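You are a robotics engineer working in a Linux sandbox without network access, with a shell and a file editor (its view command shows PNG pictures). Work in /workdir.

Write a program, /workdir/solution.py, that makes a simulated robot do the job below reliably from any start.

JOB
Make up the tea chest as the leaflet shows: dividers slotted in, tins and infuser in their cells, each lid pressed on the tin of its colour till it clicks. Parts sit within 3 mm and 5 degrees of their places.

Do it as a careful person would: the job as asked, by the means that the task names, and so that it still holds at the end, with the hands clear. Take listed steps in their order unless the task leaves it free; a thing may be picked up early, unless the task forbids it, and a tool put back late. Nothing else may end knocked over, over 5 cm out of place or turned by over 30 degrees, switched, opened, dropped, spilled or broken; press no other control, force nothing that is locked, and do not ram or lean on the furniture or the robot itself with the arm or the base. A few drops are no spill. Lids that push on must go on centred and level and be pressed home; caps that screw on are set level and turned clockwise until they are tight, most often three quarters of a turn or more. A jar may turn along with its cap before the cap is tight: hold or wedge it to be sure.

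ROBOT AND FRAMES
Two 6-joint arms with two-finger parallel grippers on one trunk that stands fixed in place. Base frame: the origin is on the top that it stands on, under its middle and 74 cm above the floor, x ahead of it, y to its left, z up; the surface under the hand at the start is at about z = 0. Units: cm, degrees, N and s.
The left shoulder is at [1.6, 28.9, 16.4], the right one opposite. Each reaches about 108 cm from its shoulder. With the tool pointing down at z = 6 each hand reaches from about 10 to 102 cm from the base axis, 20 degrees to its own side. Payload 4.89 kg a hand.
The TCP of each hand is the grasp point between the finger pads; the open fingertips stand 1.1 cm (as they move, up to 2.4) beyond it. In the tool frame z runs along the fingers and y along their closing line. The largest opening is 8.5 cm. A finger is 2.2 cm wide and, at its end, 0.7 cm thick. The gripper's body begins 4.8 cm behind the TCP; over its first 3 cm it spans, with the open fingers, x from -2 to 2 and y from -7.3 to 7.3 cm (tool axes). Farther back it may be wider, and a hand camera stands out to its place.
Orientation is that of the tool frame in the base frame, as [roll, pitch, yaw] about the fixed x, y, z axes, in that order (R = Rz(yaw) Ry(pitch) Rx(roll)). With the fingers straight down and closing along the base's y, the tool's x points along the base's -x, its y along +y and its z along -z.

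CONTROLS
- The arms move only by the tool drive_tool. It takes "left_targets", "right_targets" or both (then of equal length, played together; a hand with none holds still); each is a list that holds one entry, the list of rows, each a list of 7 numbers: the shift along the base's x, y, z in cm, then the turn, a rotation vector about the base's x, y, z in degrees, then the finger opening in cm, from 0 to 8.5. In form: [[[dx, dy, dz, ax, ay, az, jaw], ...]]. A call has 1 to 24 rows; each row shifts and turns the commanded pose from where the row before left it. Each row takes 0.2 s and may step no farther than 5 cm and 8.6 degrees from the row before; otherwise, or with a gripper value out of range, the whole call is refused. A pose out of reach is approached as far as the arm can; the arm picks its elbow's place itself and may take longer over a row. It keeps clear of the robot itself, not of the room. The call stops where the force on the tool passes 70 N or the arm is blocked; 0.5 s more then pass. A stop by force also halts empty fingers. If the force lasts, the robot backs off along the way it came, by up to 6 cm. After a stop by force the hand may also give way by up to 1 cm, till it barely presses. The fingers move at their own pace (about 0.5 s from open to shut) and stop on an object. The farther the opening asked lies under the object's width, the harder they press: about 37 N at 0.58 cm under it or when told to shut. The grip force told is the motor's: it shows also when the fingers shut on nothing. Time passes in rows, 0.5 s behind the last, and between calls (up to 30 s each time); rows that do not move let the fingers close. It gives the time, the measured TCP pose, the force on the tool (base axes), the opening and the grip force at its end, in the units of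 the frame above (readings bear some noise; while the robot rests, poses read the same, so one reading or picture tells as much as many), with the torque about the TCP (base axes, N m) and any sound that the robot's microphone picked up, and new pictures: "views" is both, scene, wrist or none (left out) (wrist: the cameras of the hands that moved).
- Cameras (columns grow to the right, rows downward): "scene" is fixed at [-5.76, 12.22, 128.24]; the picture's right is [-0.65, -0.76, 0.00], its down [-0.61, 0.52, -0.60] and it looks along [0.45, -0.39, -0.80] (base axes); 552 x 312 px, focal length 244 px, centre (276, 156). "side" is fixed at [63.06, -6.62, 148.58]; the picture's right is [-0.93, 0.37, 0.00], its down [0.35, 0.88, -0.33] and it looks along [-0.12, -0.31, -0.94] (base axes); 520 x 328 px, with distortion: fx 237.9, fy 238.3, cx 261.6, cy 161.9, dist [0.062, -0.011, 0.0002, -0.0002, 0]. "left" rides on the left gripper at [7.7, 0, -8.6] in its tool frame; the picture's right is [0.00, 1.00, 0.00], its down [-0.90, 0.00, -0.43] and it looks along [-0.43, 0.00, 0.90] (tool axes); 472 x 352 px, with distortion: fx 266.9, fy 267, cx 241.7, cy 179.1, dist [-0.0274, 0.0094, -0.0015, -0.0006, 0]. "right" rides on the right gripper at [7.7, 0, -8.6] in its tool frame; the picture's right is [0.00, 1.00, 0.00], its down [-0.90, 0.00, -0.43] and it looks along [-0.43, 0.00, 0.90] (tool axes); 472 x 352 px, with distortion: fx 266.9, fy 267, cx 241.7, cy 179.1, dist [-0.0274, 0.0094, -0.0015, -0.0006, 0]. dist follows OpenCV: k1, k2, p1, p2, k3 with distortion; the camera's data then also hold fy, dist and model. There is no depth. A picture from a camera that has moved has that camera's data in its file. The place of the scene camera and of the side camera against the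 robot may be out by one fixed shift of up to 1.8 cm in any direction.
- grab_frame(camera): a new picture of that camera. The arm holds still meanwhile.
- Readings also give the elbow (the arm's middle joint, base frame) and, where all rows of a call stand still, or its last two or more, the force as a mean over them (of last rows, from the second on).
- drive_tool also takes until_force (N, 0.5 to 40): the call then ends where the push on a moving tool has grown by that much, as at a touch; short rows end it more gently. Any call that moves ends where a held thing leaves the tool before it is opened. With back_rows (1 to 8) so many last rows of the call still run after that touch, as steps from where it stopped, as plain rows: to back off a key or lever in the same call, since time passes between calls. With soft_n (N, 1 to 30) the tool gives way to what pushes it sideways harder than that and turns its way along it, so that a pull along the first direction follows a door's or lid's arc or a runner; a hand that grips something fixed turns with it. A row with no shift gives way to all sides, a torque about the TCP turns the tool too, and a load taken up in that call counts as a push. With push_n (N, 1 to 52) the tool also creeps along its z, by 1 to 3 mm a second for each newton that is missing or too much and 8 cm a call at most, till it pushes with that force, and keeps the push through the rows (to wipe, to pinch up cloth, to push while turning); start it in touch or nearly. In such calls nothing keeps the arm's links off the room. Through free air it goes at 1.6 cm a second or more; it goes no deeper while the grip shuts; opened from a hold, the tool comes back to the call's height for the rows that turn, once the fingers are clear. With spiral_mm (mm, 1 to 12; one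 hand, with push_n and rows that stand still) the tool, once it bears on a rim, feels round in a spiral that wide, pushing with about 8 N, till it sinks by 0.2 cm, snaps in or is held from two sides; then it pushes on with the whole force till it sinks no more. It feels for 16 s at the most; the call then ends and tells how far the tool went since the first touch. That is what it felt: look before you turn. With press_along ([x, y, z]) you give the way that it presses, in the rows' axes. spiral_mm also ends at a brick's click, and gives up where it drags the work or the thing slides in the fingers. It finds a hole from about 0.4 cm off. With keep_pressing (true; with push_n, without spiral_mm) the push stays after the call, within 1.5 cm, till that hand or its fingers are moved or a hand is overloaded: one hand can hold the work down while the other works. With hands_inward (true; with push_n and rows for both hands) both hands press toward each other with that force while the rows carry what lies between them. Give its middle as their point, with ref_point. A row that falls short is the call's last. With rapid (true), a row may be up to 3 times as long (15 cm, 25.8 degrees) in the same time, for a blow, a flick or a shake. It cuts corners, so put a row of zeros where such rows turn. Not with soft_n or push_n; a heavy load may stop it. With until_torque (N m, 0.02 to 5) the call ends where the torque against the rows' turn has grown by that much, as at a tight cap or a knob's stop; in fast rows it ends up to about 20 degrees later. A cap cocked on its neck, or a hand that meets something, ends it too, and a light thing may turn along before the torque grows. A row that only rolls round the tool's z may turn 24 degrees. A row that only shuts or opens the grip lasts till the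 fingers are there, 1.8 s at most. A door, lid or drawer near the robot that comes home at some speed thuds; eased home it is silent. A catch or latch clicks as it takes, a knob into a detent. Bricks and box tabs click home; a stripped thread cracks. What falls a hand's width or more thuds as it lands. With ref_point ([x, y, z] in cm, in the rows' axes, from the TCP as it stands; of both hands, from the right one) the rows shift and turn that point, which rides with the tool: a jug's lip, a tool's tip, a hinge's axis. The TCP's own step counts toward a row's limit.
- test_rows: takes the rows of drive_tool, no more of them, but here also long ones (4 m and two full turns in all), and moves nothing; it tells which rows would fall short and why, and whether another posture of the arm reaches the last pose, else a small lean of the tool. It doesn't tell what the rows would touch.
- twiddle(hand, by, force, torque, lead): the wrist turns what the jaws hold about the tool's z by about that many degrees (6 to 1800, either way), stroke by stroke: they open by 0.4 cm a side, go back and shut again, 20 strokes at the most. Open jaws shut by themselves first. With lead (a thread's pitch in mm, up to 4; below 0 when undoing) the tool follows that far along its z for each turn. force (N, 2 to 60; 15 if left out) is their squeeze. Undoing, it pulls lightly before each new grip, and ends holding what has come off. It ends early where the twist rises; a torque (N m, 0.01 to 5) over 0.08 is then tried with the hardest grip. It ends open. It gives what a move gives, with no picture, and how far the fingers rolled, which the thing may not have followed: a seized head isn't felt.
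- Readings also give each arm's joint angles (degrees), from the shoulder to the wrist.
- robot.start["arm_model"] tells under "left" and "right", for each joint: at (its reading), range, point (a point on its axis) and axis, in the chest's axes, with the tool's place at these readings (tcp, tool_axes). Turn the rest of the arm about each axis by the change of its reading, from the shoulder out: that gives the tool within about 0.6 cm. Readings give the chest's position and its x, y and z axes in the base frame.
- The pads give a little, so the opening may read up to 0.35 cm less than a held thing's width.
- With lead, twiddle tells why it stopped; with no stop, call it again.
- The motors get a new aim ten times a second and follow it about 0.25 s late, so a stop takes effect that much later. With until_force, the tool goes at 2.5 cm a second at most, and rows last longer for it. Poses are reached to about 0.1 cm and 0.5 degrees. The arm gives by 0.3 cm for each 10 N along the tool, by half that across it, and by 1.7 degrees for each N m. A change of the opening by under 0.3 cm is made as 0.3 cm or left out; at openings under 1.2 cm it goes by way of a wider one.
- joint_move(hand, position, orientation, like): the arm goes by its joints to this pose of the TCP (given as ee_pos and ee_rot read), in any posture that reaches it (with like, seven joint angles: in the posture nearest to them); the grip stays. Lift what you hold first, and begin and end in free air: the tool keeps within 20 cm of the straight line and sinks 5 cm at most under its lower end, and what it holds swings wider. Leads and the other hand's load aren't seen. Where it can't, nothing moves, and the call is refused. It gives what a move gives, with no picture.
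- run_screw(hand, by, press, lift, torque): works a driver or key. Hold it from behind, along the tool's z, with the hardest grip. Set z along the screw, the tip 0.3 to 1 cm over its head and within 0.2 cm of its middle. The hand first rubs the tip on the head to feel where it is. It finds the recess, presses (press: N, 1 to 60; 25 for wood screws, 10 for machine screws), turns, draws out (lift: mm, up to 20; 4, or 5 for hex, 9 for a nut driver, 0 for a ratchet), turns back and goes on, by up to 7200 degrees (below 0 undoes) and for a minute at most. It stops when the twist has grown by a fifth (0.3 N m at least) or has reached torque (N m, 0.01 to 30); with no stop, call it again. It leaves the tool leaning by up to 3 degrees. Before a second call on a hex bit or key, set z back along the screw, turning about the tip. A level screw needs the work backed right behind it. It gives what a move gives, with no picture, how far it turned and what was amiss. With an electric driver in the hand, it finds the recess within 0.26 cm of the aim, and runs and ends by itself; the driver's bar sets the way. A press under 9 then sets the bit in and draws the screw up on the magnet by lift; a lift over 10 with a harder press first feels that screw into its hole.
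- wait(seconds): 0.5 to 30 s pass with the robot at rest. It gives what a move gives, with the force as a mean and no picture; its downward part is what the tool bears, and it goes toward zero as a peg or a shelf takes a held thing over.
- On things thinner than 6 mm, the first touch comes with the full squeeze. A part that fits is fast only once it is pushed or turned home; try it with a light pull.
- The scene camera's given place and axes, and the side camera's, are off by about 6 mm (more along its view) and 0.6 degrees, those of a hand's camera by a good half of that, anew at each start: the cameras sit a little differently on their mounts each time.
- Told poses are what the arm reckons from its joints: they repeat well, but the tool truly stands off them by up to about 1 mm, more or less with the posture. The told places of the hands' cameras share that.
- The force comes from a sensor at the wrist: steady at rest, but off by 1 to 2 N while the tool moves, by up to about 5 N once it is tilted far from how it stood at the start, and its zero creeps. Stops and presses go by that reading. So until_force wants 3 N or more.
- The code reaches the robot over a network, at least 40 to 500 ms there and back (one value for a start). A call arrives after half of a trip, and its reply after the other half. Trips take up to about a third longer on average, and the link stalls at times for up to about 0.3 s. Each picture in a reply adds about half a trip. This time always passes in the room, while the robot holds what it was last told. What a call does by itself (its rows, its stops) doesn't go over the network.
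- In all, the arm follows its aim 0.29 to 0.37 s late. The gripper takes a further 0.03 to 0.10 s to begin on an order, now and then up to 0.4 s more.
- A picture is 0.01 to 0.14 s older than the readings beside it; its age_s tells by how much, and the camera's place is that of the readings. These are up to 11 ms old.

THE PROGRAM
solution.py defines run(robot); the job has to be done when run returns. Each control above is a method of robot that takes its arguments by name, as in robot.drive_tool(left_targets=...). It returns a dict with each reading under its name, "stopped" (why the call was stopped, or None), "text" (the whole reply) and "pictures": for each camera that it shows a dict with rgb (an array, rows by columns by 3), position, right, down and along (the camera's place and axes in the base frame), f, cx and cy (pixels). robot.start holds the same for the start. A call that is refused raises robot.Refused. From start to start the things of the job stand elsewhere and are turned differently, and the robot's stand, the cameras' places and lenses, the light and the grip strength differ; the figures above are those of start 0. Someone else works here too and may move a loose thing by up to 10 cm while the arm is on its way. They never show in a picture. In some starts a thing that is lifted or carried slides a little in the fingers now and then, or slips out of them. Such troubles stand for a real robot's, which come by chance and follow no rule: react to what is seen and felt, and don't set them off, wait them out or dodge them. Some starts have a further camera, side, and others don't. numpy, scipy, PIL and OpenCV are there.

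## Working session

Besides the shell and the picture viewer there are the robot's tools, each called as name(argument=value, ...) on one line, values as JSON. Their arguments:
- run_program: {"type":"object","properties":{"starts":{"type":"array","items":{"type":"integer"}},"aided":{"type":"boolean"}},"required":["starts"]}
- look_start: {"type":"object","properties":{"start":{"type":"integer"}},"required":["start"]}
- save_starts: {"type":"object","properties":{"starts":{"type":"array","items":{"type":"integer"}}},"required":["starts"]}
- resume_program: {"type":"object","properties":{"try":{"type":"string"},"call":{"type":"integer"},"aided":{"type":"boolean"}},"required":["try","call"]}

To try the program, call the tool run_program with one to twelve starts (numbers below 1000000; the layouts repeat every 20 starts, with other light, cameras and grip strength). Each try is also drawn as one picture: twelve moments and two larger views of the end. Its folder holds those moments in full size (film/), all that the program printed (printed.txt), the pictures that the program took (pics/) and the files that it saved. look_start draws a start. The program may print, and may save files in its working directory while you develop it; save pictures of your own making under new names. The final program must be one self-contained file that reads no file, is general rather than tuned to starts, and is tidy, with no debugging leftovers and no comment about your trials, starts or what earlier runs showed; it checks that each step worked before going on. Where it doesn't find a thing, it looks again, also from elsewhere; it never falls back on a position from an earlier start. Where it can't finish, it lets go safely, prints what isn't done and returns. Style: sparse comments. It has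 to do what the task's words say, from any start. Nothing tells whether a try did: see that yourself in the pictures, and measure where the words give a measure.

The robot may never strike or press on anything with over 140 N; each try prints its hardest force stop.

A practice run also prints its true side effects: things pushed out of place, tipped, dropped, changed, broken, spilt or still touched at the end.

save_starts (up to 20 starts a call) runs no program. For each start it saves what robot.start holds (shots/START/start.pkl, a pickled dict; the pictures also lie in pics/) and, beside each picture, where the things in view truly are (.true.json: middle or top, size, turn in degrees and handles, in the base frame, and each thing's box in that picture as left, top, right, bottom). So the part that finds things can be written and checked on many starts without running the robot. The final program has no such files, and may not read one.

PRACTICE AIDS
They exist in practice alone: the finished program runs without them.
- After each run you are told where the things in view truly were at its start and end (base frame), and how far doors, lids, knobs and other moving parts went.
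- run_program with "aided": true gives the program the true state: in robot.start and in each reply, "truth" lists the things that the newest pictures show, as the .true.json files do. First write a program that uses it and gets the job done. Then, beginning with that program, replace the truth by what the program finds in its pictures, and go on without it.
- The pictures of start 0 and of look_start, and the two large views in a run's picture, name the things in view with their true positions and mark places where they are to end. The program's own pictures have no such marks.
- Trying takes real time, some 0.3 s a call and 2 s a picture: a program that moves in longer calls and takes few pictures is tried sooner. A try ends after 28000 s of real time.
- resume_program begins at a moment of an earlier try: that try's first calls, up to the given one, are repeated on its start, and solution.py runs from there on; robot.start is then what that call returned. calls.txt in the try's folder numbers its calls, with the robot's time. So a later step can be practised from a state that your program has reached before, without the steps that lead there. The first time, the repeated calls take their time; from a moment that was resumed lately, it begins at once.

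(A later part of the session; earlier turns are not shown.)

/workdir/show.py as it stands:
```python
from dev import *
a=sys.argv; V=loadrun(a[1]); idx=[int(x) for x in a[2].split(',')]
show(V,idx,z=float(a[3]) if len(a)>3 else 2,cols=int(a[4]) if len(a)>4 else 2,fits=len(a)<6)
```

```bash
cd /workdir && for s in 4 9 15; do echo "== $s"; grep -n -A6 "^PRESS" runs/014_start$s/log.txt | cut -c1-260 | tail -14; done; ls runs/014_start4
```

```text
== 4
514-  #233 t444 r 24 [ 0.    0.   -2.79] {'until_force': 24} -> [34.48  6.77 10.49 49.5  10.    0.3 ] w 4.05 g 32.2 F [0.3, 0.4, 1.0] M [-0.02, 0.01, -0.02] stopped in row 16 (right hand): the force on the tool changed by as much as was asked; the commanded po
515-  #234 t445 r 3 [0. 0. 0.]  -> [34.46  6.7  10.49 49.5  10.    0.3 ] w 4.56 g 0.0 F [0.5, 0.3, -0.5] M [-0.05, 0.07, -0.03]  
516-  #235 t447 r 6 [0. 0. 6.]  -> [34.47  6.72 16.46 49.5  10.    0.3 ] w 4.56 g 0.0 F [0.9, 0.0, -0.7] M [-0.02, 0.12, -0.06]  
517-  #236 t448 r 2 [0. 0. 0.] {'views': 'wrist'} -> [34.47  6.72 16.46 49.5  10.    0.3 ] w 7.16 g 0.1 F [0.6, 0.0, -0.9] M [-0.03, 0.09, -0.05]  
518-  view 47
519-    fit Lid [47]  [34.34  6.58  7.14 64.4   0.    0.  ] d [ 0.18  0.18 -0.27  0.    0.    0.  ] share 0.91 seen 62
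--
552:PRESS blue lid 
553-  #251 t479 r 24 [ 0.    0.   -2.78] {'until_force': 24} -> [34.81  0.41  9.65 34.6   0.1   0.  ] w 4.08 g 32.3 F [-0.5, 0.3, 2.6] M [-0.02, -0.09, 0.0] stopped in row 24 (right hand): the force on the tool changed by as much as was asked; the commanded po
554-Traceback (most recent call last):
555-  File "solution.py", line 1078, in run
556-    JOB[0].run()
557-    ~~~~~~~~~~^^
558-  File "solution.py", line 995, in run
== 9
476:PRESS red lid 
477-  #220 t450 r 24 [ 0.    0.   -2.81] {'until_force': 24} -> [37.88 -5.66  9.79 36.    9.8  -0.  ] w 4.07 g 28.3 F [-0.3, 0.4, 2.0] M [0.0, -0.06, 0.01] stopped in row 23 (right hand): the force on the tool changed by as much as was asked; the commanded pos
478-Traceback (most recent call last):
479-  File "solution.py", line 1078, in run
480-    JOB[0].run()
481-    ~~~~~~~~~~^^
482-  File "solution.py", line 995, in run
== 15
470-  #206 t440 r 24 [ 0.    0.   -2.82] {'until_force': 24} -> [22.48  4.71  9.82 57.1   9.7  -0.  ] w 4.05 g 30.3 F [-0.1, 0.5, 3.0] M [0.04, -0.1, 0.03] stopped in row 22 (right hand): the force on the tool changed by as much as was asked; the commanded pos
471-  #207 t442 r 3 [0. 0. 0.]  -> [22.4   4.63  9.8  57.1  10.4   0.2 ] w 4.49 g 0.1 F [-0.3, 0.1, 1.0] M [-0.01, -0.07, 0.02]  
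472-  #208 t444 r 6 [0. 0. 6.]  -> [22.39  4.66 15.83 57.1  10.2   0.2 ] w 4.49 g 0.1 F [-0.5, 0.1, 1.1] M [0.01, -0.1, 0.01]  
473-  #209 t445 r 2 [0. 0. 0.] {'views': 'wrist'} -> [22.4   4.66 15.82 57.1  10.2   0.2 ] w 7.15 g 0.1 F [-0.4, 0.5, 0.9] M [-0.06, -0.08, 0.02]  
474-  view 43
475-    fit Lid [43]  [22.3   4.36  7.05 41.82  0.    0.  ] d [ 0.08  0.1  -0.36  0.    0.    0.  ] share 0.87 seen 61
--
513:PRESS blue lid 
514-  #229 t480 r 24 [ 0.    0.   -2.77] {'until_force': 24} -> [28.26  2.8   9.87 41.3  10.4   0.2 ] w 4.07 g 29.8 F [-0.7, 0.2, 4.7] M [0.0, -0.16, 0.03] stopped in row 22 (right hand): the force on the tool changed by as much as was asked; the commanded pos
515-Traceback (most recent call last):
516-  File "solution.py", line 1078, in run
517-    JOB[0].run()
518-    ~~~~~~~~~~^^
519-  File "solution.py", line 995, in run
calls.txt
film
film.png
log.txt
pics
printed.txt
solution.py
views.pkl
```

```bash
cd /workdir && grep -n -A1 "^PRESS" runs/014_start0/log.txt runs/014_start1/log.txt | grep -v PRESS | cut -c1-260 | grep "#"; grep -n "^PUT" runs/014_start5/log.txt | head
```

```text
runs/014_start0/log.txt-526-  #236 t541 r 24 [ 0.    0.   -2.86] {'until_force': 24} -> [30.59 -4.71  9.78 45.7  10.2  -0.1 ] w 4.08 g 36.1 F [0.3, 0.1, 1.5] M [0.02, 0.0, 0.03] stopped in row 20 (right hand): the force on the tool changed by as much as was as
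runs/014_start0/log.txt-566-  #255 t582 r 24 [ 0.    0.   -2.77] {'until_force': 24} -> [36.68 -4.91  9.79 30.4   9.8  -0.  ] w 4.08 g 36.1 F [-0.5, 0.1, 1.0] M [-0.02, -0.1, 0.02] stopped in row 23 (right hand): the force on the tool changed by as much as was
runs/014_start0/log.txt-605-  #273 t621 r 23 [ 0.    0.   -2.76] {'until_force': 24} -> [42.52 -4.91  9.68 30.3  -0.1   0.  ] w 4.08 g 36.2 F [0.6, 0.7, 0.8] M [-0.06, -0.05, 0.01] stopped in row 23 (right hand): the force on the tool changed by as much as was
runs/014_start0/log.txt-730-  #337 t756 r 24 [ 0.    0.   -2.85] {'until_force': 24} -> [ 30.81 -10.5    9.87  45.2   18.2   -0.1 ] w 4.08 g 35.6 F [0.4, 0.9, 0.9] M [-0.1, 0.09, 0.02] stopped in row 22 (right hand): the force on the tool changed by as much as
runs/014_start0/log.txt-785-  #371 t797 r 24 [ 0.    0.   -2.79] {'until_force': 24} -> [ 42.8  -10.87   9.78  30.4   10.3   -0.  ] w 4.08 g 36.8 F [-0.5, 0.2, 0.8] M [-0.05, -0.11, 0.07] stopped in row 23 (right hand): the force on the tool changed by as much
runs/014_start1/log.txt-484-  #224 t496 r 24 [ 0.    0.   -2.79] {'until_force': 24} -> [ 26.14 -12.01   9.79  32.5    9.6   -0.  ] w 4.03 g 38.4 F [0.1, 0.6, 0.9] M [0.04, -0.09, -0.02] stopped in row 21 (right hand): the force on the tool changed by as much 
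runs/014_start1/log.txt-527-  #246 t539 r 24 [ 0.   0.  -2.8] {'until_force': 24} -> [ 32.16 -10.11   9.89  32.3   18.5    0.  ] w 4.03 g 38.3 F [0.2, 0.3, -0.4] M [0.01, 0.0, 0.0] stopped in row 20 (right hand): the force on the tool changed by as much as was
runs/014_start1/log.txt-583-  #281 t583 r 24 [ 0.   0.  -2.8] {'until_force': 24} -> [37.89 -8.53  9.81 32.7   9.9   0.2 ] w 4.08 g 37.7 F [0.0, 0.6, 1.3] M [0.04, -0.06, 0.0] stopped in row 23 (right hand): the force on the tool changed by as much as was aske
runs/014_start1/log.txt-706-  #343 t717 r 24 [ 0.    0.   -2.81] {'until_force': 24} -> [ 28.34 -17.87   9.96  16.8   17.7    0.2 ] w 4.08 g 39.2 F [-0.6, 0.2, -0.3] M [0.05, -0.12, -0.01] stopped in row 20 (right hand): the force on the tool changed by as muc
runs/014_start1/log.txt-748-  #364 t759 r 24 [ 0.    0.   -2.87] {'until_force': 24} -> [ 39.48 -14.04   9.78  47.2    9.8   -0.1 ] w 4.08 g 38.4 F [0.0, 0.7, 1.4] M [0.02, -0.08, -0.01] stopped in row 23 (right hand): the force on the tool changed by as much 
190:PUT long divider
337:PUT long divider
468:PUT long divider
604:PUT long divider
744:PUT long divider
881:PUT long divider
```

```bash
cd /workdir && for s in 0 1 4 9 15; do echo "== $s"; grep -A1 "^PRESS" runs/014_start$s/log.txt | grep "#" | sed -e 's/the force on the tool changed.*got//' | cut -c1-250; done; sed -n 535,553p runs/014_start4/log.txt | cut -c1-220;  sed -n 460,477p runs/014_start9/log.txt | cut -c1-220; sed -n 497,514p runs/014_start15/log.txt | cut -c1-220
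```

```text
== 0
  #236 t541 r 24 [ 0.    0.   -2.86] {'until_force': 24} -> [30.59 -4.71  9.78 45.7  10.2  -0.1 ] w 4.08 g 36.1 F [0.3, 0.1, 1.5] M [0.02, 0.0, 0.03] stopped in row 20 (right hand):  HEARD snap
  #255 t582 r 24 [ 0.    0.   -2.77] {'until_force': 24} -> [36.68 -4.91  9.79 30.4   9.8  -0.  ] w 4.08 g 36.1 F [-0.5, 0.1, 1.0] M [-0.02, -0.1, 0.02] stopped in row 23 (right hand):  HEARD snap
  #273 t621 r 23 [ 0.    0.   -2.76] {'until_force': 24} -> [42.52 -4.91  9.68 30.3  -0.1   0.  ] w 4.08 g 36.2 F [0.6, 0.7, 0.8] M [-0.06, -0.05, 0.01] stopped in row 23 (right hand):  HEARD snap
  #337 t756 r 24 [ 0.    0.   -2.85] {'until_force': 24} -> [ 30.81 -10.5    9.87  45.2   18.2   -0.1 ] w 4.08 g 35.6 F [0.4, 0.9, 0.9] M [-0.1, 0.09, 0.02] stopped in row 22 (right hand):  HEARD snap
  #371 t797 r 24 [ 0.    0.   -2.79] {'until_force': 24} -> [ 42.8  -10.87   9.78  30.4   10.3   -0.  ] w 4.08 g 36.8 F [-0.5, 0.2, 0.8] M [-0.05, -0.11, 0.07] stopped in row 23 (right hand):  HEARD snap
== 1
  #224 t496 r 24 [ 0.    0.   -2.79] {'until_force': 24} -> [ 26.14 -12.01   9.79  32.5    9.6   -0.  ] w 4.03 g 38.4 F [0.1, 0.6, 0.9] M [0.04, -0.09, -0.02] stopped in row 21 (right hand):  HEARD snap
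  #246 t539 r 24 [ 0.   0.  -2.8] {'until_force': 24} -> [ 32.16 -10.11   9.89  32.3   18.5    0.  ] w 4.03 g 38.3 F [0.2, 0.3, -0.4] M [0.01, 0.0, 0.0] stopped in row 20 (right hand):  HEARD snap
  #281 t583 r 24 [ 0.   0.  -2.8] {'until_force': 24} -> [37.89 -8.53  9.81 32.7   9.9   0.2 ] w 4.08 g 37.7 F [0.0, 0.6, 1.3] M [0.04, -0.06, 0.0] stopped in row 23 (right hand):  HEARD snap
  #343 t717 r 24 [ 0.    0.   -2.81] {'until_force': 24} -> [ 28.34 -17.87   9.96  16.8   17.7    0.2 ] w 4.08 g 39.2 F [-0.6, 0.2, -0.3] M [0.05, -0.12, -0.01] stopped in row 20 (right hand):  HEARD snap
  #364 t759 r 24 [ 0.    0.   -2.87] {'until_force': 24} -> [ 39.48 -14.04   9.78  47.2    9.8   -0.1 ] w 4.08 g 38.4 F [0.0, 0.7, 1.4] M [0.02, -0.08, -0.01] stopped in row 23 (right hand):  HEARD snap
== 4
  #233 t444 r 24 [ 0.    0.   -2.79] {'until_force': 24} -> [34.48  6.77 10.49 49.5  10.    0.3 ] w 4.05 g 32.2 F [0.3, 0.4, 1.0] M [-0.02, 0.01, -0.02] stopped in row 16 (right hand):  HEARD snap
  #251 t479 r 24 [ 0.    0.   -2.78] {'until_force': 24} -> [34.81  0.41  9.65 34.6   0.1   0.  ] w 4.08 g 32.3 F [-0.5, 0.3, 2.6] M [-0.02, -0.09, 0.0] stopped in row 24 (right hand):  
== 9
  #220 t450 r 24 [ 0.    0.   -2.81] {'until_force': 24} -> [37.88 -5.66  9.79 36.    9.8  -0.  ] w 4.07 g 28.3 F [-0.3, 0.4, 2.0] M [0.0, -0.06, 0.01] stopped in row 23 (right hand):  
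== 15
  #206 t440 r 24 [ 0.    0.   -2.82] {'until_force': 24} -> [22.48  4.71  9.82 57.1   9.7  -0.  ] w 4.05 g 30.3 F [-0.1, 0.5, 3.0] M [0.04, -0.1, 0.03] stopped in row 22 (right hand):  HEARD snap
  #229 t480 r 24 [ 0.    0.   -2.77] {'until_force': 24} -> [28.26  2.8   9.87 41.3  10.4   0.2 ] w 4.07 g 29.8 F [-0.7, 0.2, 4.7] M [0.0, -0.16, 0.03] stopped in row 22 (right hand):  
    fit Lid [49]  [ 21.27 -19.79   2.    -0.1    0.05   0.09] d [ 0.  0.  0. -0.  0. -0.] share 0.67 seen 57
    APPARENT blue lid [-0.01  0.67]
  #244 t463 r 4 [0.  0.  1.6] {'until_force': 12} -> [ 21.24 -19.8    6.23  29.9    0.3    0.1 ] w 4.08 g 32.7 F [0.3, 0.1, -1.1] M [-0.01, 0.04, -0.02]  
PUT blue lid
  #245 test right every row is in reach
  #246 t468 r 20 [17.1  22.71  7.02]  -> [38.36  2.84 13.25 34.4   0.4   0.1 ] w 4.08 g 32.3 F [0.6, 0.4, 0.5] M [-0.06, 0.07, -0.01]  
  #247 t469 r 2 [0. 0. 0.] {'views': 'wrist'} -> [38.36  2.83 13.25 34.4   0.4   0.1 ] w 4.08 g 32.0 F [0.1, 0.4, 0.2] M [-0.07, 0.01, -0.01]  
  view 50 ('truth-belief', array([-0.04, -0.02,  0.05]), 'tilt', 0, [10.6, 12.1])
    fit Lid [50]  [38.34  2.83 10.6   4.4   0.22 -0.01] d [ 0.01  0.01  0.01  0.    0.   -0.  ] share 0.72 seen 57
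    fit Lid [50]  [38.34  2.83 10.6   4.4   0.22 -0.01] d [ 0.01  0.01  0.01  0.    0.   -0.  ] share 0.72 seen 57
    APPARENT blue lid [-0.01  0.72]
    fit Tin [50]  [34.72  0.37  0.75  4.51  0.    0.  ] d [ 0.07 -0.    0.01  0.    0.    0.13] share 0.93 seen 119
    fit Tin [50]  [34.72  0.37  0.75  4.5   0.    0.  ] d [ 0.07 -0.    0.01  0.    0.    0.13] share 0.93 seen 119
  #248 t470 r 6 [-3.64 -2.48  0.  ]  -> [34.68  0.39 13.29 34.4   0.4   0.1 ] w 4.08 g 32.5 F [1.1, 1.0, 0.0] M [-0.14, 0.15, -0.01]  
  #249 t472 r 3 [ 0.03 -0.01 -1.18] {'until_force': 5} -> [34.69  0.4  12.09 34.4   0.4   0.1 ] w 4.08 g 32.3 F [0.4, 0.2, 0.5] M [-0.03, 0.06, 0.0]  
  #250 t474 r 6 [ 0.    0.   -0.85]  -> [34.76  0.41 11.23 34.6   0.4  -0.1 ] w 4.08 g 32.3 F [0.4, 0.6, 0.4] M [-0.08, 0.04, -0.01]  
    settled in 1 miss [[-0.026, -0.018, 0.014], [-0.026, -0.025, 0.023]] [ 0.2  -0.11 -0.09]
PRESS blue lid 
  #251 t479 r 24 [ 0.    0.   -2.78] {'until_force': 24} -> [34.81  0.41  9.65 34.6   0.1   0.  ] w 4.08 g 32.3 F [-0.5, 0.3, 2.6] M [-0.02, -0.09, 0.0] stopped in row 24 (right hand): the force on the tool changed by as
  #212 t432 r 4 [0.  0.  1.6] {'until_force': 12} -> [ 27.12 -35.83   6.32 -15.3   10.    -0.1 ] w 4.07 g 28.2 F [-0.2, 0.1, -0.3] M [-0.03, -0.02, 0.0]  
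PUT red lid
  #213 test right every row is in reach
  #214 t437 r 22 [14.34 32.82  7.06]  -> [41.41 -3.04 13.3  35.9   9.9   0.  ] w 4.07 g 28.4 F [-0.4, 0.1, -0.5] M [-0.03, -0.03, 0.02]  
  #215 t438 r 2 [0. 0. 0.] {'views': 'wrist'} -> [41.41 -3.05 13.31 35.9   9.9   0.  ] w 4.07 g 28.7 F [-0.4, -0.1, -0.5] M [0.01, -0.04, 0.02]  
  view 44 ('truth-belief', array([ 0.1 , -0.07,  0.05]), 'tilt', 0, [10.6, 12.1])
    fit Lid [44]  [41.06 -3.26 10.57 50.9  -0.   -0.  ] d [-0.04 -0.03 -0.03  0.    0.   -0.  ] share 0.66 seen 58
    fit Lid [44]  [41.06 -3.26 10.57 50.9  -0.   -0.  ] d [-0.05 -0.03 -0.03  0.    0.   -0.  ] share 0.67 seen 58
    APPARENT red lid [0.06 0.67]
    fit Tin [44]  [ 37.49  -5.82   0.79 -69.18   0.     0.  ] d [-0.07  0.04 -0.    0.    0.   -0.25] share 0.92 seen 128
    fit Tin [44]  [ 37.49  -5.82   0.79 -69.17   0.     0.  ] d [-0.07  0.04 -0.    0.    0.   -0.24] share 0.92 seen 128
  #216 t440 r 6 [-3.64 -2.6   0.04]  -> [37.76 -5.69 13.37 35.9   9.9   0.  ] w 4.07 g 28.6 F [-0.1, 0.6, -0.6] M [-0.09, -0.01, 0.03]  
  #217 t441 r 3 [ 0.02  0.04 -1.16] {'until_force': 5} -> [37.79 -5.66 12.24 35.9   9.9   0.  ] w 4.07 g 28.1 F [0.0, -0.1, -0.4] M [0.02, 0.01, 0.02]  
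  #218 t443 r 6 [ 0.    0.   -0.85]  -> [37.85 -5.64 11.38 35.8   9.9   0.  ] w 4.07 g 28.3 F [-0.2, 0.1, -0.2] M [-0.01, -0.02, 0.01]  
  #219 t445 r 6 [-0.04  0.   -0.02]  -> [37.81 -5.64 11.36 36.    9.8  -0.  ] w 4.07 g 27.6 F [0.1, -0.1, -0.2] M [0.02, 0.02, 0.0]  
    settled in 2 miss [[-0.024, 0.007, -0.001], [-0.014, -0.001, -0.008]] [-0.06  0.08 -0.18]
PRESS red lid 
  #220 t450 r 24 [ 0.    0.   -2.81] {'until_force': 24} -> [37.88 -5.66  9.79 36.    9.8  -0.  ] w 4.07 g 28.3 F [-0.3, 0.4, 2.0] M [0.0, -0.06, 0.01] stopped in row 23 (right hand): the force on the tool changed by as 
PUT blue lid
  #221 test right every row is in reach
  #222 t466 r 24 [15.85 29.33  7.12]  -> [31.57  5.75 13.34 41.8  10.1   0.1 ] w 4.07 g 30.3 F [-0.7, -0.1, 1.6] M [0.03, -0.16, 0.03]  
  #223 t467 r 2 [ 0.    0.   -0.09]  -> [31.54  5.77 13.25 41.8  10.1   0.1 ] w 4.07 g 29.7 F [-0.6, -0.1, 2.0] M [0.03, -0.13, 0.03]  
  #224 t468 r 2 [0. 0. 0.] {'views': 'wrist'} -> [31.54  5.77 13.25 41.8  10.1   0.1 ] w 4.07 g 30.9 F [-0.7, -0.3, 2.2] M [0.07, -0.16, 0.01]  
  view 46 ('truth-belief', array([-0.08,  0.04,  0.  ]), 'tilt', 0, [10.5, 12.1])
    fit Lid [46]  [31.22  5.43 10.52 -3.22 -0.    0.14] d [-0.05 -0.03 -0.03  0.    0.   -0.  ] share 0.71 seen 60
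    fit Lid [46]  [31.22  5.44 10.52 -3.22 -0.    0.14] d [-0.05 -0.03 -0.03  0.    0.   -0.  ] share 0.70 seen 60
    APPARENT blue lid [0.06 0.71]
    fit Tin [46]  [27.97  2.42  0.77 71.65  0.    0.  ] d [ 0.05  0.01  0.    0.    0.   -0.09] share 0.91 seen 127
    fit Tin [46]  [27.97  2.42  0.77 71.67  0.    0.  ] d [ 0.05  0.01  0.    0.    0.   -0.07] share 0.91 seen 127
  #225 t470 r 6 [-3.31 -3.02  0.05]  -> [28.27  2.77 13.32 41.2  10.2  -0.2 ] w 4.07 g 30.5 F [-0.1, 0.1, 1.3] M [0.02, -0.05, 0.01]  
  #226 t471 r 3 [-0.03 -0.03 -1.15] {'until_force': 5} -> [28.25  2.66 12.16 41.2  10.2  -0.2 ] w 4.07 g 30.0 F [-0.5, 0.1, 1.4] M [-0.01, -0.12, 0.02]  
  #227 t473 r 6 [ 0.    0.   -0.85]  -> [28.28  2.69 11.3  41.8  10.2  -0.2 ] w 4.07 g 29.8 F [-0.5, -0.4, 1.5] M [0.07, -0.13, 0.03]  
  #228 t475 r 6 [-0.04  0.04  0.01]  -> [28.21  2.72 11.29 41.3  10.4   0.2 ] w 4.07 g 29.9 F [-0.3, 0.3, 1.4] M [-0.03, -0.08, 0.03]  
    settled in 2 miss [[0.035, -0.004, 0.017], [0.037, 0.025, 0.037]] [-0.01 -0.28  0.4 ]
PRESS blue lid 
  #229 t480 r 24 [ 0.    0.   -2.77] {'until_force': 24} -> [28.26  2.8   9.87 41.3  10.4   0.2 ] w 4.07 g 29.8 F [-0.7, 0.2, 4.7] M [0.0, -0.16, 0.03] stopped in row 22 (right hand): the force on the tool changed by as 
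```

```bash
cd /workdir && grep -v "fit " runs/014_start5/log.txt | sed -n '/^PICK/,$p' | head -70 | cut -c1-230; grep -A8 "^CALIBRATE" runs/014_start5/log.txt | head -5 | cut -c1-200; grep "fit Chest" runs/014_start5/log.txt | head -30
```

```text
PICK long divider
  #57 test right every row is in reach
  #58 t185 r 24 [  3.8  -15.81  -4.31]  -> [ 39.52 -24.04  14.36  24.3    9.9   -0.2 ] w 3.01 g 0.1 F [0.1, 1.0, 0.1] M [-0.16, 0.0, 0.02]  
  #59 t191 r 23 [  3.47 -14.44  -3.94]  -> [ 43.1  -38.58  10.41 -99.7   18.8    0.  ] w 3.01 g 0.1 F [-1.0, -0.2, -0.3] M [0.01, -0.16, -0.05]  
  #60 t192 r 2 [0. 0. 0.] {'views': 'wrist'} -> [ 43.1  -38.58  10.41 -99.6   18.8    0.  ] w 3.01 g 0.0 F [-1.0, 0.1, 0.1] M [-0.05, -0.15, -0.05]  
  view 16
  #61 t195 r 5 [-0.17  0.11 -1.8 ]  -> [ 42.9  -38.45   8.67 -99.6   18.8    0.  ] w 1.87 g 0.2 F [-0.6, 0.5, -0.3] M [-0.08, -0.11, -0.03]  
  #62 t198 r 8 [-0.03  0.02 -3.61] {'until_force': 6} -> [ 42.89 -38.45   5.02 -99.9   19.2    0.1 ] w 1.87 g 0.0 F [0.5, 0.3, -0.5] M [-0.06, 0.03, 0.03]  
  #63 t200 r 3 [0. 0. 0.]  -> [ 42.89 -38.45   4.99 -99.9   19.2    0.1 ] w 0.49 g 37.3 F [0.5, -0.3, -0.2] M [0.0, 0.04, 0.04]  
  #64 t201 r 2 [0. 0. 0.] {'views': 'wrist'} -> [ 42.89 -38.45   4.99 -99.9   19.2    0.1 ] w 0.49 g 37.6 F [0.5, 0.3, -0.2] M [-0.07, 0.04, 0.03]  
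  view 17 ('truth-belief', array([ 0.07, -0.05,  0.02]), 'tilt', 0, [0.8, 4.8])
    APPARENT long divider [0.03 0.74]
  #65 t204 r 4 [0.  0.  1.6] {'until_force': 12} -> [ 42.87 -38.43   6.6  -99.9   19.2    0.1 ] w 0.49 g 37.4 F [0.0, 0.7, -1.4] M [-0.07, -0.05, -0.01]  
PUT long divider
  #66 test right every row is in reach
  #67 t210 r 24 [-5.48 16.07  8.79]  -> [ 37.48 -22.31  15.42   5.1   19.1    0.2 ] w 0.49 g 37.2 F [-0.3, 0.5, -0.3] M [-0.07, -0.04, 0.04]  
  #68 t216 r 24 [-5.48 16.07 -5.03]  -> [ 32.06  -6.16  10.4  110.1   19.4    0.1 ] w 0.49 g 37.2 F [-0.2, 0.8, -1.0] M [-0.14, -0.03, 0.0]  
  #69 t218 r 2 [0. 0. 0.] {'views': 'wrist'} -> [ 32.06  -6.16  10.4  110.1   19.4    0.1 ] w 0.49 g 37.0 F [0.0, 1.0, -0.4] M [-0.13, 0.01, -0.02]  
  view 18 ('truth-belief', array([-0.03,  0.03,  0.01]), 'tilt', 0, [6.2, 10.2])
    APPARENT long divider [0.14 0.86]
FOLLOW_SLIDE long divider 
  #70 t224 r 24 [  5.11 -16.96   5.04]  -> [ 37.07 -23.05  15.4   -1.1   19.6   -0.1 ] w 0.49 g 37.3 F [0.2, 1.0, -0.2] M [-0.17, 0.03, 0.08]  
  #71 t230 r 23 [  4.54 -15.08  -5.23]  -> [ 41.54 -38.1   10.2  -99.7   19.3    0.1 ] w 0.49 g 37.5 F [-0.5, 0.2, -1.2] M [-0.01, -0.09, -0.04]  
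  #72 t235 r 24 [ 0.07 -0.08 -5.99] {'until_force': 18} -> [ 41.52 -38.09   6.2  -99.7   19.3    0.1 ] w 0.49 g 37.1 F [0.5, 0.2, 0.3] M [-0.06, 0.03, -0.01] stopped in row 20 (right hand): the force on the tool changed by as much
  #73 t237 r 5 [0. 0. 1.]  -> [ 41.54 -38.11   7.21 -99.7   19.4    0.2 ] w 0.49 g 37.2 F [0.6, 0.3, -0.7] M [-0.07, 0.07, 0.0]  
  #74 t239 r 2 [0. 0. 0.] {'views': 'wrist'} -> [ 41.53 -38.11   7.21 -99.7   19.3    0.2 ] w 0.49 g 36.8 F [0.3, 0.2, -0.8] M [-0.03, 0.01, -0.02]  
  view 19 ('truth-belief', array([ 0.01,  0.01, -0.01]), 'tilt', 0, [3.0, 7.0])
    APPARENT long divider [0.   0.87]
  #75 test right every row is in reach
  #76 t246 r 24 [-4.85 15.99  8.28]  -> [ 36.59 -22.1   15.44   4.7   19.7    0.1 ] w 0.49 g 37.7 F [0.8, 0.9, -0.6] M [-0.12, 0.1, 0.07]  
  #77 t252 r 24 [-4.85 15.99 -5.09]  -> [ 31.71  -6.15  10.37 109.8   19.5    0.  ] w 0.49 g 37.1 F [-0.4, 0.7, -1.2] M [-0.15, -0.07, 0.01]  
  #78 t254 r 2 [0. 0. 0.] {'views': 'wrist'} -> [ 31.71  -6.16  10.38 109.8   19.5    0.  ] w 0.49 g 37.5 F [0.1, 0.7, -1.0] M [-0.13, 0.0, -0.01]  
  view 20 ('truth-belief', array([-0.04,  0.19,  0.02]), 'tilt', 0, [6.1, 10.2])
    APPARENT long divider [-0.02  0.89]
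  #79 t256 r 5 [0.09 0.   0.03]  -> [ 31.71  -6.16  10.38 109.8   19.5    0.  ] w 0.49 g 36.6 F [-0.1, 0.8, -1.2] M [-0.16, -0.03, 0.0]  
  #80 t258 r 1 [ 0.09  0.02 -0.28] {'until_force': 5} -> [ 31.85  -6.11  10.16 109.8   19.5    0.  ] w 0.49 g 36.9 F [0.2, 0.8, -0.8] M [-0.13, 0.02, -0.02]  
  #81 t260 r 6 [ 0.    0.   -0.85]  -> [ 31.89  -6.12   9.26 110.3   19.3    0.2 ] w 0.49 g 36.7 F [-0.3, 0.1, -0.7] M [-0.04, -0.05, 0.0]  
  #82 t262 r 6 [-0.04 -0.01  0.  ]  -> [ 31.85  -6.16   9.24 110.    19.2    0.2 ] w 0.49 g 37.1 F [0.4, 1.3, -0.6] M [-0.21, 0.05, -0.04]  
  #83 t265 r 6 [-0.    0.01  0.02]  -> [ 31.81  -6.16   9.28 109.9   19.2    0.1 ] w 0.49 g 37.2 F [-0.4, 2.2, -0.9] M [-0.31, -0.07, -0.02]  
  #84 t267 r 6 [ 0.02  0.01 -0.01]  -> [ 31.81  -6.17   9.24 110.2   19.1    0.1 ] w 0.49 g 36.8 F [-0.4, 0.2, -0.1] M [-0.03, -0.07, 0.02]  
  #85 t270 r 6 [0.02 0.01 0.02]  -> [ 31.83  -6.16   9.33 110.2   19.1    0.1 ] w 0.49 g 37.1 F [-0.1, 0.6, -0.4] M [-0.1, -0.02, 0.0]  
    settled in 5 miss [[0.023, 0.014, -0.098], [-0.0, 0.005, -0.034]] [-0.19 -0.07 -0.08]
  #86 t272 r 6 [ 0.   0.  -1.2] {'until_force': 4} -> [ 31.84  -6.15   8.91 110.1   19.1    0.1 ] w 0.49 g 36.6 F [-0.3, 0.2, 0.1] M [-0.1, -0.06, 0.01] stopped in row 4 (right hand): the force on the tool changed by as much as wa
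  #87 test right every row is in reach
  #88 t277 r 16 [-0.    0.01  1.5 ]  -> [ 31.86  -6.11  10.45 110.    19.5   -0.2 ] w 0.49 g 37.4 F [-0.5, 0.9, -0.7] M [-0.14, -0.07, 0.0]  
  #89 t279 r 2 [0. 0. 0.] {'views': 'wrist'} -> [ 31.86  -6.11  10.46 110.    19.5   -0.2 ] w 0.49 g 37.5 F [-0.6, 0.9, -0.4] M [-0.13, -0.07, 0.01]  
  view 21 ('truth-belief', array([ 0.  ,  0.14, -0.06]), 'tilt', 0, [6.2, 10.3])
    APPARENT long divider [-0.03  0.88]
  #90 t281 r 5 [ 0.04  0.02 -0.02]  -> [ 31.86  -6.11  10.46 110.    19.5   -0.2 ] w 0.49 g 37.1 F [-0.5, 0.6, -0.3] M [-0.09, -0.06, 0.01]  
  #91 t283 r 1 [ 0.02  0.01 -0.33] {'until_force': 5} -> [ 31.9   -6.1   10.06 110.2   19.1    0.2 ] w 0.49 g 37.2 F [-1.1, 1.9, -0.3] M [-0.24, -0.17, 0.04]  
  #92 t285 r 6 [ 0.    0.   -0.85]  -> [ 31.92  -6.08   9.19 110.4   19.1    0.2 ] w 0.49 g 36.9 F [-0.5, 0.4, 0.0] M [-0.03, -0.06, 0.02]  
  #93 t288 r 6 [-0.01 -0.02  0.06]  -> [ 31.9   -6.08   9.31 110.1   19.4    0.6 ] w 0.49 g 37.9 F [-0.3, 0.4, -0.8] M [-0.09, -0.04, 0.01]  
  #94 t290 r 6 [ 0.02  0.   -0.03]  -> [ 31.94  -6.1    9.26 110.1   19.4    0.5 ] w 0.49 g 36.7 F [0.1, 0.3, -1.3] M [-0.08, 0.0, 0.01]  
  #95 t293 r 6 [-0.01  0.02  0.01]  -> [ 31.93  -6.07   9.24 110.5   19.4    0.5 ] w 0.49 g 37.4 F [0.1, 1.1, -1.2] M [-0.22, -0.01, -0.02]  
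  #96 t295 r 6 [-0.01 -0.01  0.02]  -> [ 31.93  -6.05   9.28 110.2   19.3    0.5 ] w 0.49 g 37.9 F [-0.5, 0.5, -1.2] M [-0.12, -0.07, 0.01]  
    settled in 5 miss [[-0.014, -0.035, -0.008], [-0.004, -0.032, -0.009]] [ 0.13 -0.35  0.03]
  #97 t297 r 6 [ 0.   0.  -1.2] {'until_force': 4} -> [ 31.94  -6.11   8.96 110.2   19.3    0.6 ] w 0.49 g 36.8 F [0.1, -0.6, 0.4] M [-0.03, 0.01, 0.01] stopped in row 4 (right hand): the force on the tool changed by as much as wa
  #98 test right every row is in reach
  #99 t302 r 16 [-0.11 -0.01  1.46]  -> [ 31.79  -6.09  10.41 109.9   19.4   -0.2 ] w 0.49 g 36.9 F [-0.3, 0.5, 0.0] M [-0.08, -0.04, 0.01]  
  #100 t304 r 2 [0. 0. 0.] {'views': 'wrist'} -> [ 31.79  -6.09  10.42 109.9   19.4   -0.2 ] w 0.49 g 37.0 F [-0.1, 0.5, -0.1] M [-0.08, -0.03, 0.01]  
  view 22 ('truth-belief', array([-0.02,  0.21, -0.02]), 'tilt', 0, [6.2, 10.2])
    APPARENT long divider [-0.02  0.89]
  #101 t306 r 5 [-0.03 -0.06  0.02]  -> [ 31.79  -6.09  10.42 109.9   19.4   -0.2 ] w 0.49 g 37.3 F [-0.8, 0.8, -0.3] M [-0.13, -0.12, 0.03]  
  #102 t308 r 1 [-0.02 -0.05 -0.29] {'until_force': 5} -> [ 31.73  -6.17  10.12 109.9   19.4   -0.2 ] w 0.49 g 37.5 F [0.1, 1.2, -1.2] M [-0.19, 0.0, -0.02]  
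  #103 t310 r 6 [ 0.    0.   -0.85]  -> [ 31.71  -6.2    9.28 109.9   19.4   -0.2 ] w 0.49 g 37.1 F [-0.4, 0.0, -0.5] M [-0.02, -0.07, 0.02]  
  #104 t312 r 6 [ 0.03  0.03 -0.  ]  -> [ 31.73  -6.18   9.29 110.3   19.4   -0.2 ] w 0.49 g 37.1 F [-0.1, 0.4, -0.5] M [-0.06, -0.02, -0.01]  
  #105 t315 r 6 [ 0.01  0.02 -0.01]  -> [ 31.76  -6.16   9.29 109.9   19.3   -0.3 ] w 0.49 g 37.2 F [-0.4, 0.8, -0.8] M [-0.14, -0.06, 0.01]  
    settled in 3 miss [[-0.024, -0.009, -0.009], [-0.01, -0.004, -0.009]] [-0.13  0.35  0.04]
  #106 t317 r 6 [ 0.   0.  -1.2] {'until_force': 4} -> [ 31.82  -6.16   8.87 109.8   19.3   -0.3 ] w 0.49 g 37.4 F [0.4, -0.2, -0.2] M [-0.05, -0.01, -0.03] stopped in row 5 (right hand): the force on the tool changed by as much a
  #107 test right every row is in reach
CALIBRATE left 
  #23 t61 r 21 [  3.09 -48.04  -6.95]  -> [ 35.96 -50.07  25.94   0.     0.2    0.  ] w 8.51 g 0.0 F [0.1, 1.1, 0.4] M [-0.15, 0.0, 0.0]  
  #24 test left every row is in reach
  #25 t68 l 24 [  0.05 -46.36  -5.89]  -> [  35.94    3.55   20.01 -141.6     0.     -0.1 ] w 8.51 g 0.0 F [-0.1, 0.2, 0.3] M [-0.03, -0.02, -0.01]  
  #26 t71 l 7 [  0.01 -10.08  -1.28]  -> [  35.99   -6.49   18.71 -172.4     0.2    -0.3 ] w 8.51 g 0.0 F [-0.1, 0.3, 0.0] M [-0.06, -0.02, 0.0]  
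    fit Chest [0, 1, 2]  [ 32.56  -6.86  -0.02 109.6    0.     0.  ] d [ 0.21 -0.08 -0.02  0.    0.   -0.79] share 0.48 seen 1178
    fit Chest [0, 1, 2]  [ 33.89  -5.85  -0.   104.64   0.     0.  ] d [-0.21 -0.07 -0.    0.    0.    0.45] share 0.28 seen 1175
    fit Chest [0, 1, 2]  [ 32.54  -4.14  -0.01 109.48   0.     0.  ] d [ 0.07  0.01 -0.01  0.    0.    0.33] share 0.31 seen 1217
    fit Chest [0, 1, 2, 6, 7, 8, 9, 10]  [ 32.22  -7.04  -0.03 110.     0.     0.  ] d [-0.34 -0.19 -0.01  0.    0.    0.4 ] share 0.77 seen 3403
    fit Chest [0, 1, 2, 6, 7, 8, 9, 10]  [ 32.22  -7.04  -0.03 110.     0.     0.  ] d [-0.    0.   -0.01  0.    0.   -0.  ] share 0.77 seen 3377
    fit Chest [3, 4, 5, 11, 12, 13, 14, 15]  [ 32.16  -7.04  -0.08 110.03   0.     0.  ] d [-0.06 -0.   -0.05  0.    0.    0.03] share 0.83 seen 3488
    fit Chest [3, 4, 5, 11, 12, 13, 14, 15]  [ 32.16  -7.04  -0.1  110.03   0.     0.  ] d [-0.   -0.   -0.02  0.    0.   -0.  ] share 0.83 seen 3528
    fit Chest [20]  [ 32.16  -7.06  -0.09 110.09   0.     0.  ] d [ 0.   -0.02  0.01  0.    0.    0.06] share 0.80 seen 277
    fit Chest [20]  [ 32.16  -7.06  -0.09 110.09   0.     0.  ] d [ 0.   -0.02  0.01  0.    0.    0.06] share 0.80 seen 277
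    fit Chest [21]  [ 32.15  -7.04  -0.08 110.07   0.     0.  ] d [-0.01  0.02  0.01  0.    0.   -0.02] share 0.80 seen 277
    fit Chest [21]  [ 32.15  -7.04  -0.08 110.07   0.     0.  ] d [-0.01  0.02  0.01  0.    0.   -0.02] share 0.80 seen 277
    fit Chest [22]  [ 32.16  -7.06  -0.07 110.04   0.     0.  ] d [ 0.   -0.02  0.01  0.    0.   -0.02] share 0.80 seen 277
    fit Chest [22]  [ 32.16  -7.06  -0.07 110.04   0.     0.  ] d [ 0.   -0.02  0.01  0.    0.   -0.03] share 0.80 seen 277
    fit Chest [23]  [ 32.14  -7.05  -0.07 110.08   0.     0.  ] d [-0.02  0.01 -0.    0.    0.    0.04] share 0.80 seen 278
    fit Chest [23]  [ 32.14  -7.04  -0.07 110.07   0.     0.  ] d [-0.02  0.02 -0.    0.    0.    0.02] share 0.80 seen 278
    fit Chest [24]  [ 32.15  -7.05  -0.07 110.03   0.     0.  ] d [ 0.02 -0.01 -0.    0.    0.   -0.04] share 0.79 seen 277
    fit Chest [24]  [ 32.15  -7.05  -0.07 110.03   0.     0.  ] d [ 0.02 -0.01 -0.    0.    0.   -0.04] share 0.79 seen 277
    fit Chest [25]  [ 32.14  -7.06  -0.07 110.1    0.     0.  ] d [-0.02 -0.    0.    0.    0.    0.07] share 0.79 seen 278
    fit Chest [25]  [ 32.14  -7.06  -0.07 110.1    0.     0.  ] d [-0.02 -0.    0.    0.    0.    0.07] share 0.80 seen 278
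    fit Chest [26]  [ 32.18  -7.06  -0.07 110.07   0.     0.  ] d [ 0.04 -0.    0.    0.    0.   -0.03] share 0.82 seen 277
    fit Chest [26]  [ 32.18  -7.06  -0.07 110.07   0.     0.  ] d [ 0.04 -0.    0.    0.    0.   -0.03] share 0.82 seen 277
    fit Chest [27]  [ 32.15  -7.06  -0.07 110.05   0.     0.  ] d [-0.02 -0.    0.    0.    0.   -0.02] share 0.79 seen 277
    fit Chest [27]  [ 32.15  -7.06  -0.07 110.05   0.     0.  ] d [-0.03 -0.    0.    0.    0.   -0.02] share 0.79 seen 277
    fit Chest [28]  [ 32.14  -7.03  -0.08 110.03   0.     0.  ] d [-0.02  0.03 -0.01  0.    0.   -0.02] share 0.79 seen 277
    fit Chest [28]  [ 32.14  -7.03  -0.08 110.04   0.     0.  ] d [-0.02  0.03 -0.01  0.    0.   -0.01] share 0.79 seen 277
    fit Chest [29]  [ 32.14  -7.06  -0.07 110.07   0.     0.  ] d [ 0.01 -0.02  0.01  0.    0.    0.03] share 0.83 seen 278
    fit Chest [29]  [ 32.14  -7.06  -0.07 110.07   0.     0.  ] d [ 0.01 -0.02  0.01  0.    0.    0.03] share 0.83 seen 278
    fit Chest [30]  [ 32.15  -7.06  -0.07 110.01   0.     0.  ] d [ 0.   -0.    0.01  0.    0.   -0.06] share 0.81 seen 279
    fit Chest [30]  [ 32.15  -7.06  -0.07 110.01   0.     0.  ] d [ 0.   -0.    0.01  0.    0.   -0.05] share 0.81 seen 279
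    fit Chest [31]  [ 32.14  -7.04  -0.08 110.08   0.     0.  ] d [-0.01  0.01 -0.02  0.    0.    0.07] share 0.82 seen 276
```

```bash
cd /workdir && grep -E "view (16|17|18|19|20|21)|fit Divider \[(16|17|18|19|20|21)\]|APPARENT" runs/014_start5/log.txt | head -40 | cut -c1-200; python show.py 014_start5 17,18,19,20 2 2
```

```text
  view 16
    fit Divider [16]  [ 42.99 -37.65   0.78  79.99   0.     0.  ] d [ 0.01 -0.01 -0.01  0.    0.   -0.02] share 0.84 seen 189
    fit Divider [16]  [ 42.99 -37.64   0.78  79.99   0.     0.  ] d [ 0.01 -0.   -0.01  0.    0.   -0.01] share 0.84 seen 189
  view 17 ('truth-belief', array([ 0.07, -0.05,  0.02]), 'tilt', 0, [0.8, 4.8])
    fit Divider [17]  [ 43.05 -37.66   0.78  80.07   0.    -0.09] d [ 0.01 -0.    0.   -0.    0.    0.  ] share 0.71 seen 83
    fit Divider [17]  [ 43.05 -37.63   0.77  80.07   0.    -0.09] d [ 0.    0.03 -0.01 -0.    0.   -0.  ] share 0.74 seen 83
    fit Divider [17]  [ 43.05 -37.63   0.77  80.07   0.    -0.09] d [ 0.    0.03 -0.01 -0.    0.   -0.  ] share 0.74 seen 83
    APPARENT long divider [0.03 0.74]
  view 18 ('truth-belief', array([-0.03,  0.03,  0.01]), 'tilt', 0, [6.2, 10.2])
    fit Divider [18]  [ 32.33  -6.96   6.18 -69.93  -0.2   -0.09] d [ 0.01 -0.02 -0.01 -0.   -0.    0.  ] share 0.76 seen 83
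    fit Divider [18]  [ 32.37  -7.07   6.16 -69.93  -0.2   -0.09] d [ 0.05 -0.13 -0.03 -0.   -0.    0.  ] share 0.86 seen 78
    APPARENT long divider [0.14 0.86]
  view 19 ('truth-belief', array([ 0.01,  0.01, -0.01]), 'tilt', 0, [3.0, 7.0])
    fit Divider [19]  [ 41.69 -37.29   3.01  80.23  -0.    -0.09] d [-0.    0.02 -0.    0.    0.    0.  ] share 0.78 seen 83
    fit Divider [19]  [ 41.72 -37.15   3.01  80.23  -0.    -0.09] d [ 0.02  0.16 -0.    0.    0.    0.  ] share 0.86 seen 77
    fit Divider [19]  [ 41.71 -37.15   3.01  80.23  -0.    -0.09] d [-0.01  0.   -0.   -0.    0.   -0.  ] share 0.86 seen 77
    fit Divider [19]  [ 41.71 -37.15   3.01  80.23  -0.    -0.09] d [-0.01  0.   -0.   -0.    0.   -0.  ] share 0.87 seen 79
    APPARENT long divider [0.   0.87]
  view 20 ('truth-belief', array([-0.04,  0.19,  0.02]), 'tilt', 0, [6.1, 10.2])
    fit Divider [20]  [ 32.03  -7.08   6.19 -70.2   -0.2    0.09] d [-0.01  0.02  0.    0.   -0.    0.  ] share 0.89 seen 79
    fit Divider [20]  [ 31.99  -6.96   6.22 -70.2   -0.2    0.09] d [-0.05  0.13  0.03  0.   -0.    0.  ] share 0.72 seen 83
    APPARENT long divider [-0.02  0.89]
  view 21 ('truth-belief', array([ 0.  ,  0.14, -0.06]), 'tilt', 0, [6.2, 10.3])
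    fit Divider [21]  [ 32.2   -7.01   6.27 -69.93  -0.2    0.28] d [-0.01  0.03  0.01 -0.   -0.   -0.  ] share 0.88 seen 82
    fit Divider [21]  [ 32.16  -6.91   6.3  -69.93  -0.2    0.28] d [-0.05  0.13  0.03 -0.   -0.   -0.  ] share 0.75 seen 83
    APPARENT long divider [-0.03  0.88]
    APPARENT long divider [-0.02  0.89]
    APPARENT long divider [-0.01  0.88]
    APPARENT long divider [-0.01  0.89]
    APPARENT long divider [-0.01  0.88]
    APPARENT long divider [-0.01  0.89]
    APPARENT long divider [-0.01  0.89]
    APPARENT long divider [-0.01  0.88]
    APPARENT long divider [0.01 0.91]
    APPARENT long divider [0.01 0.91]
    APPARENT long divider [0.01 0.91]
    APPARENT long divider [0.01 0.9 ]
    APPARENT long divider [0.02 0.9 ]
    APPARENT long divider [0.01 0.89]
    APPARENT long divider [0.01 0.9 ]
```

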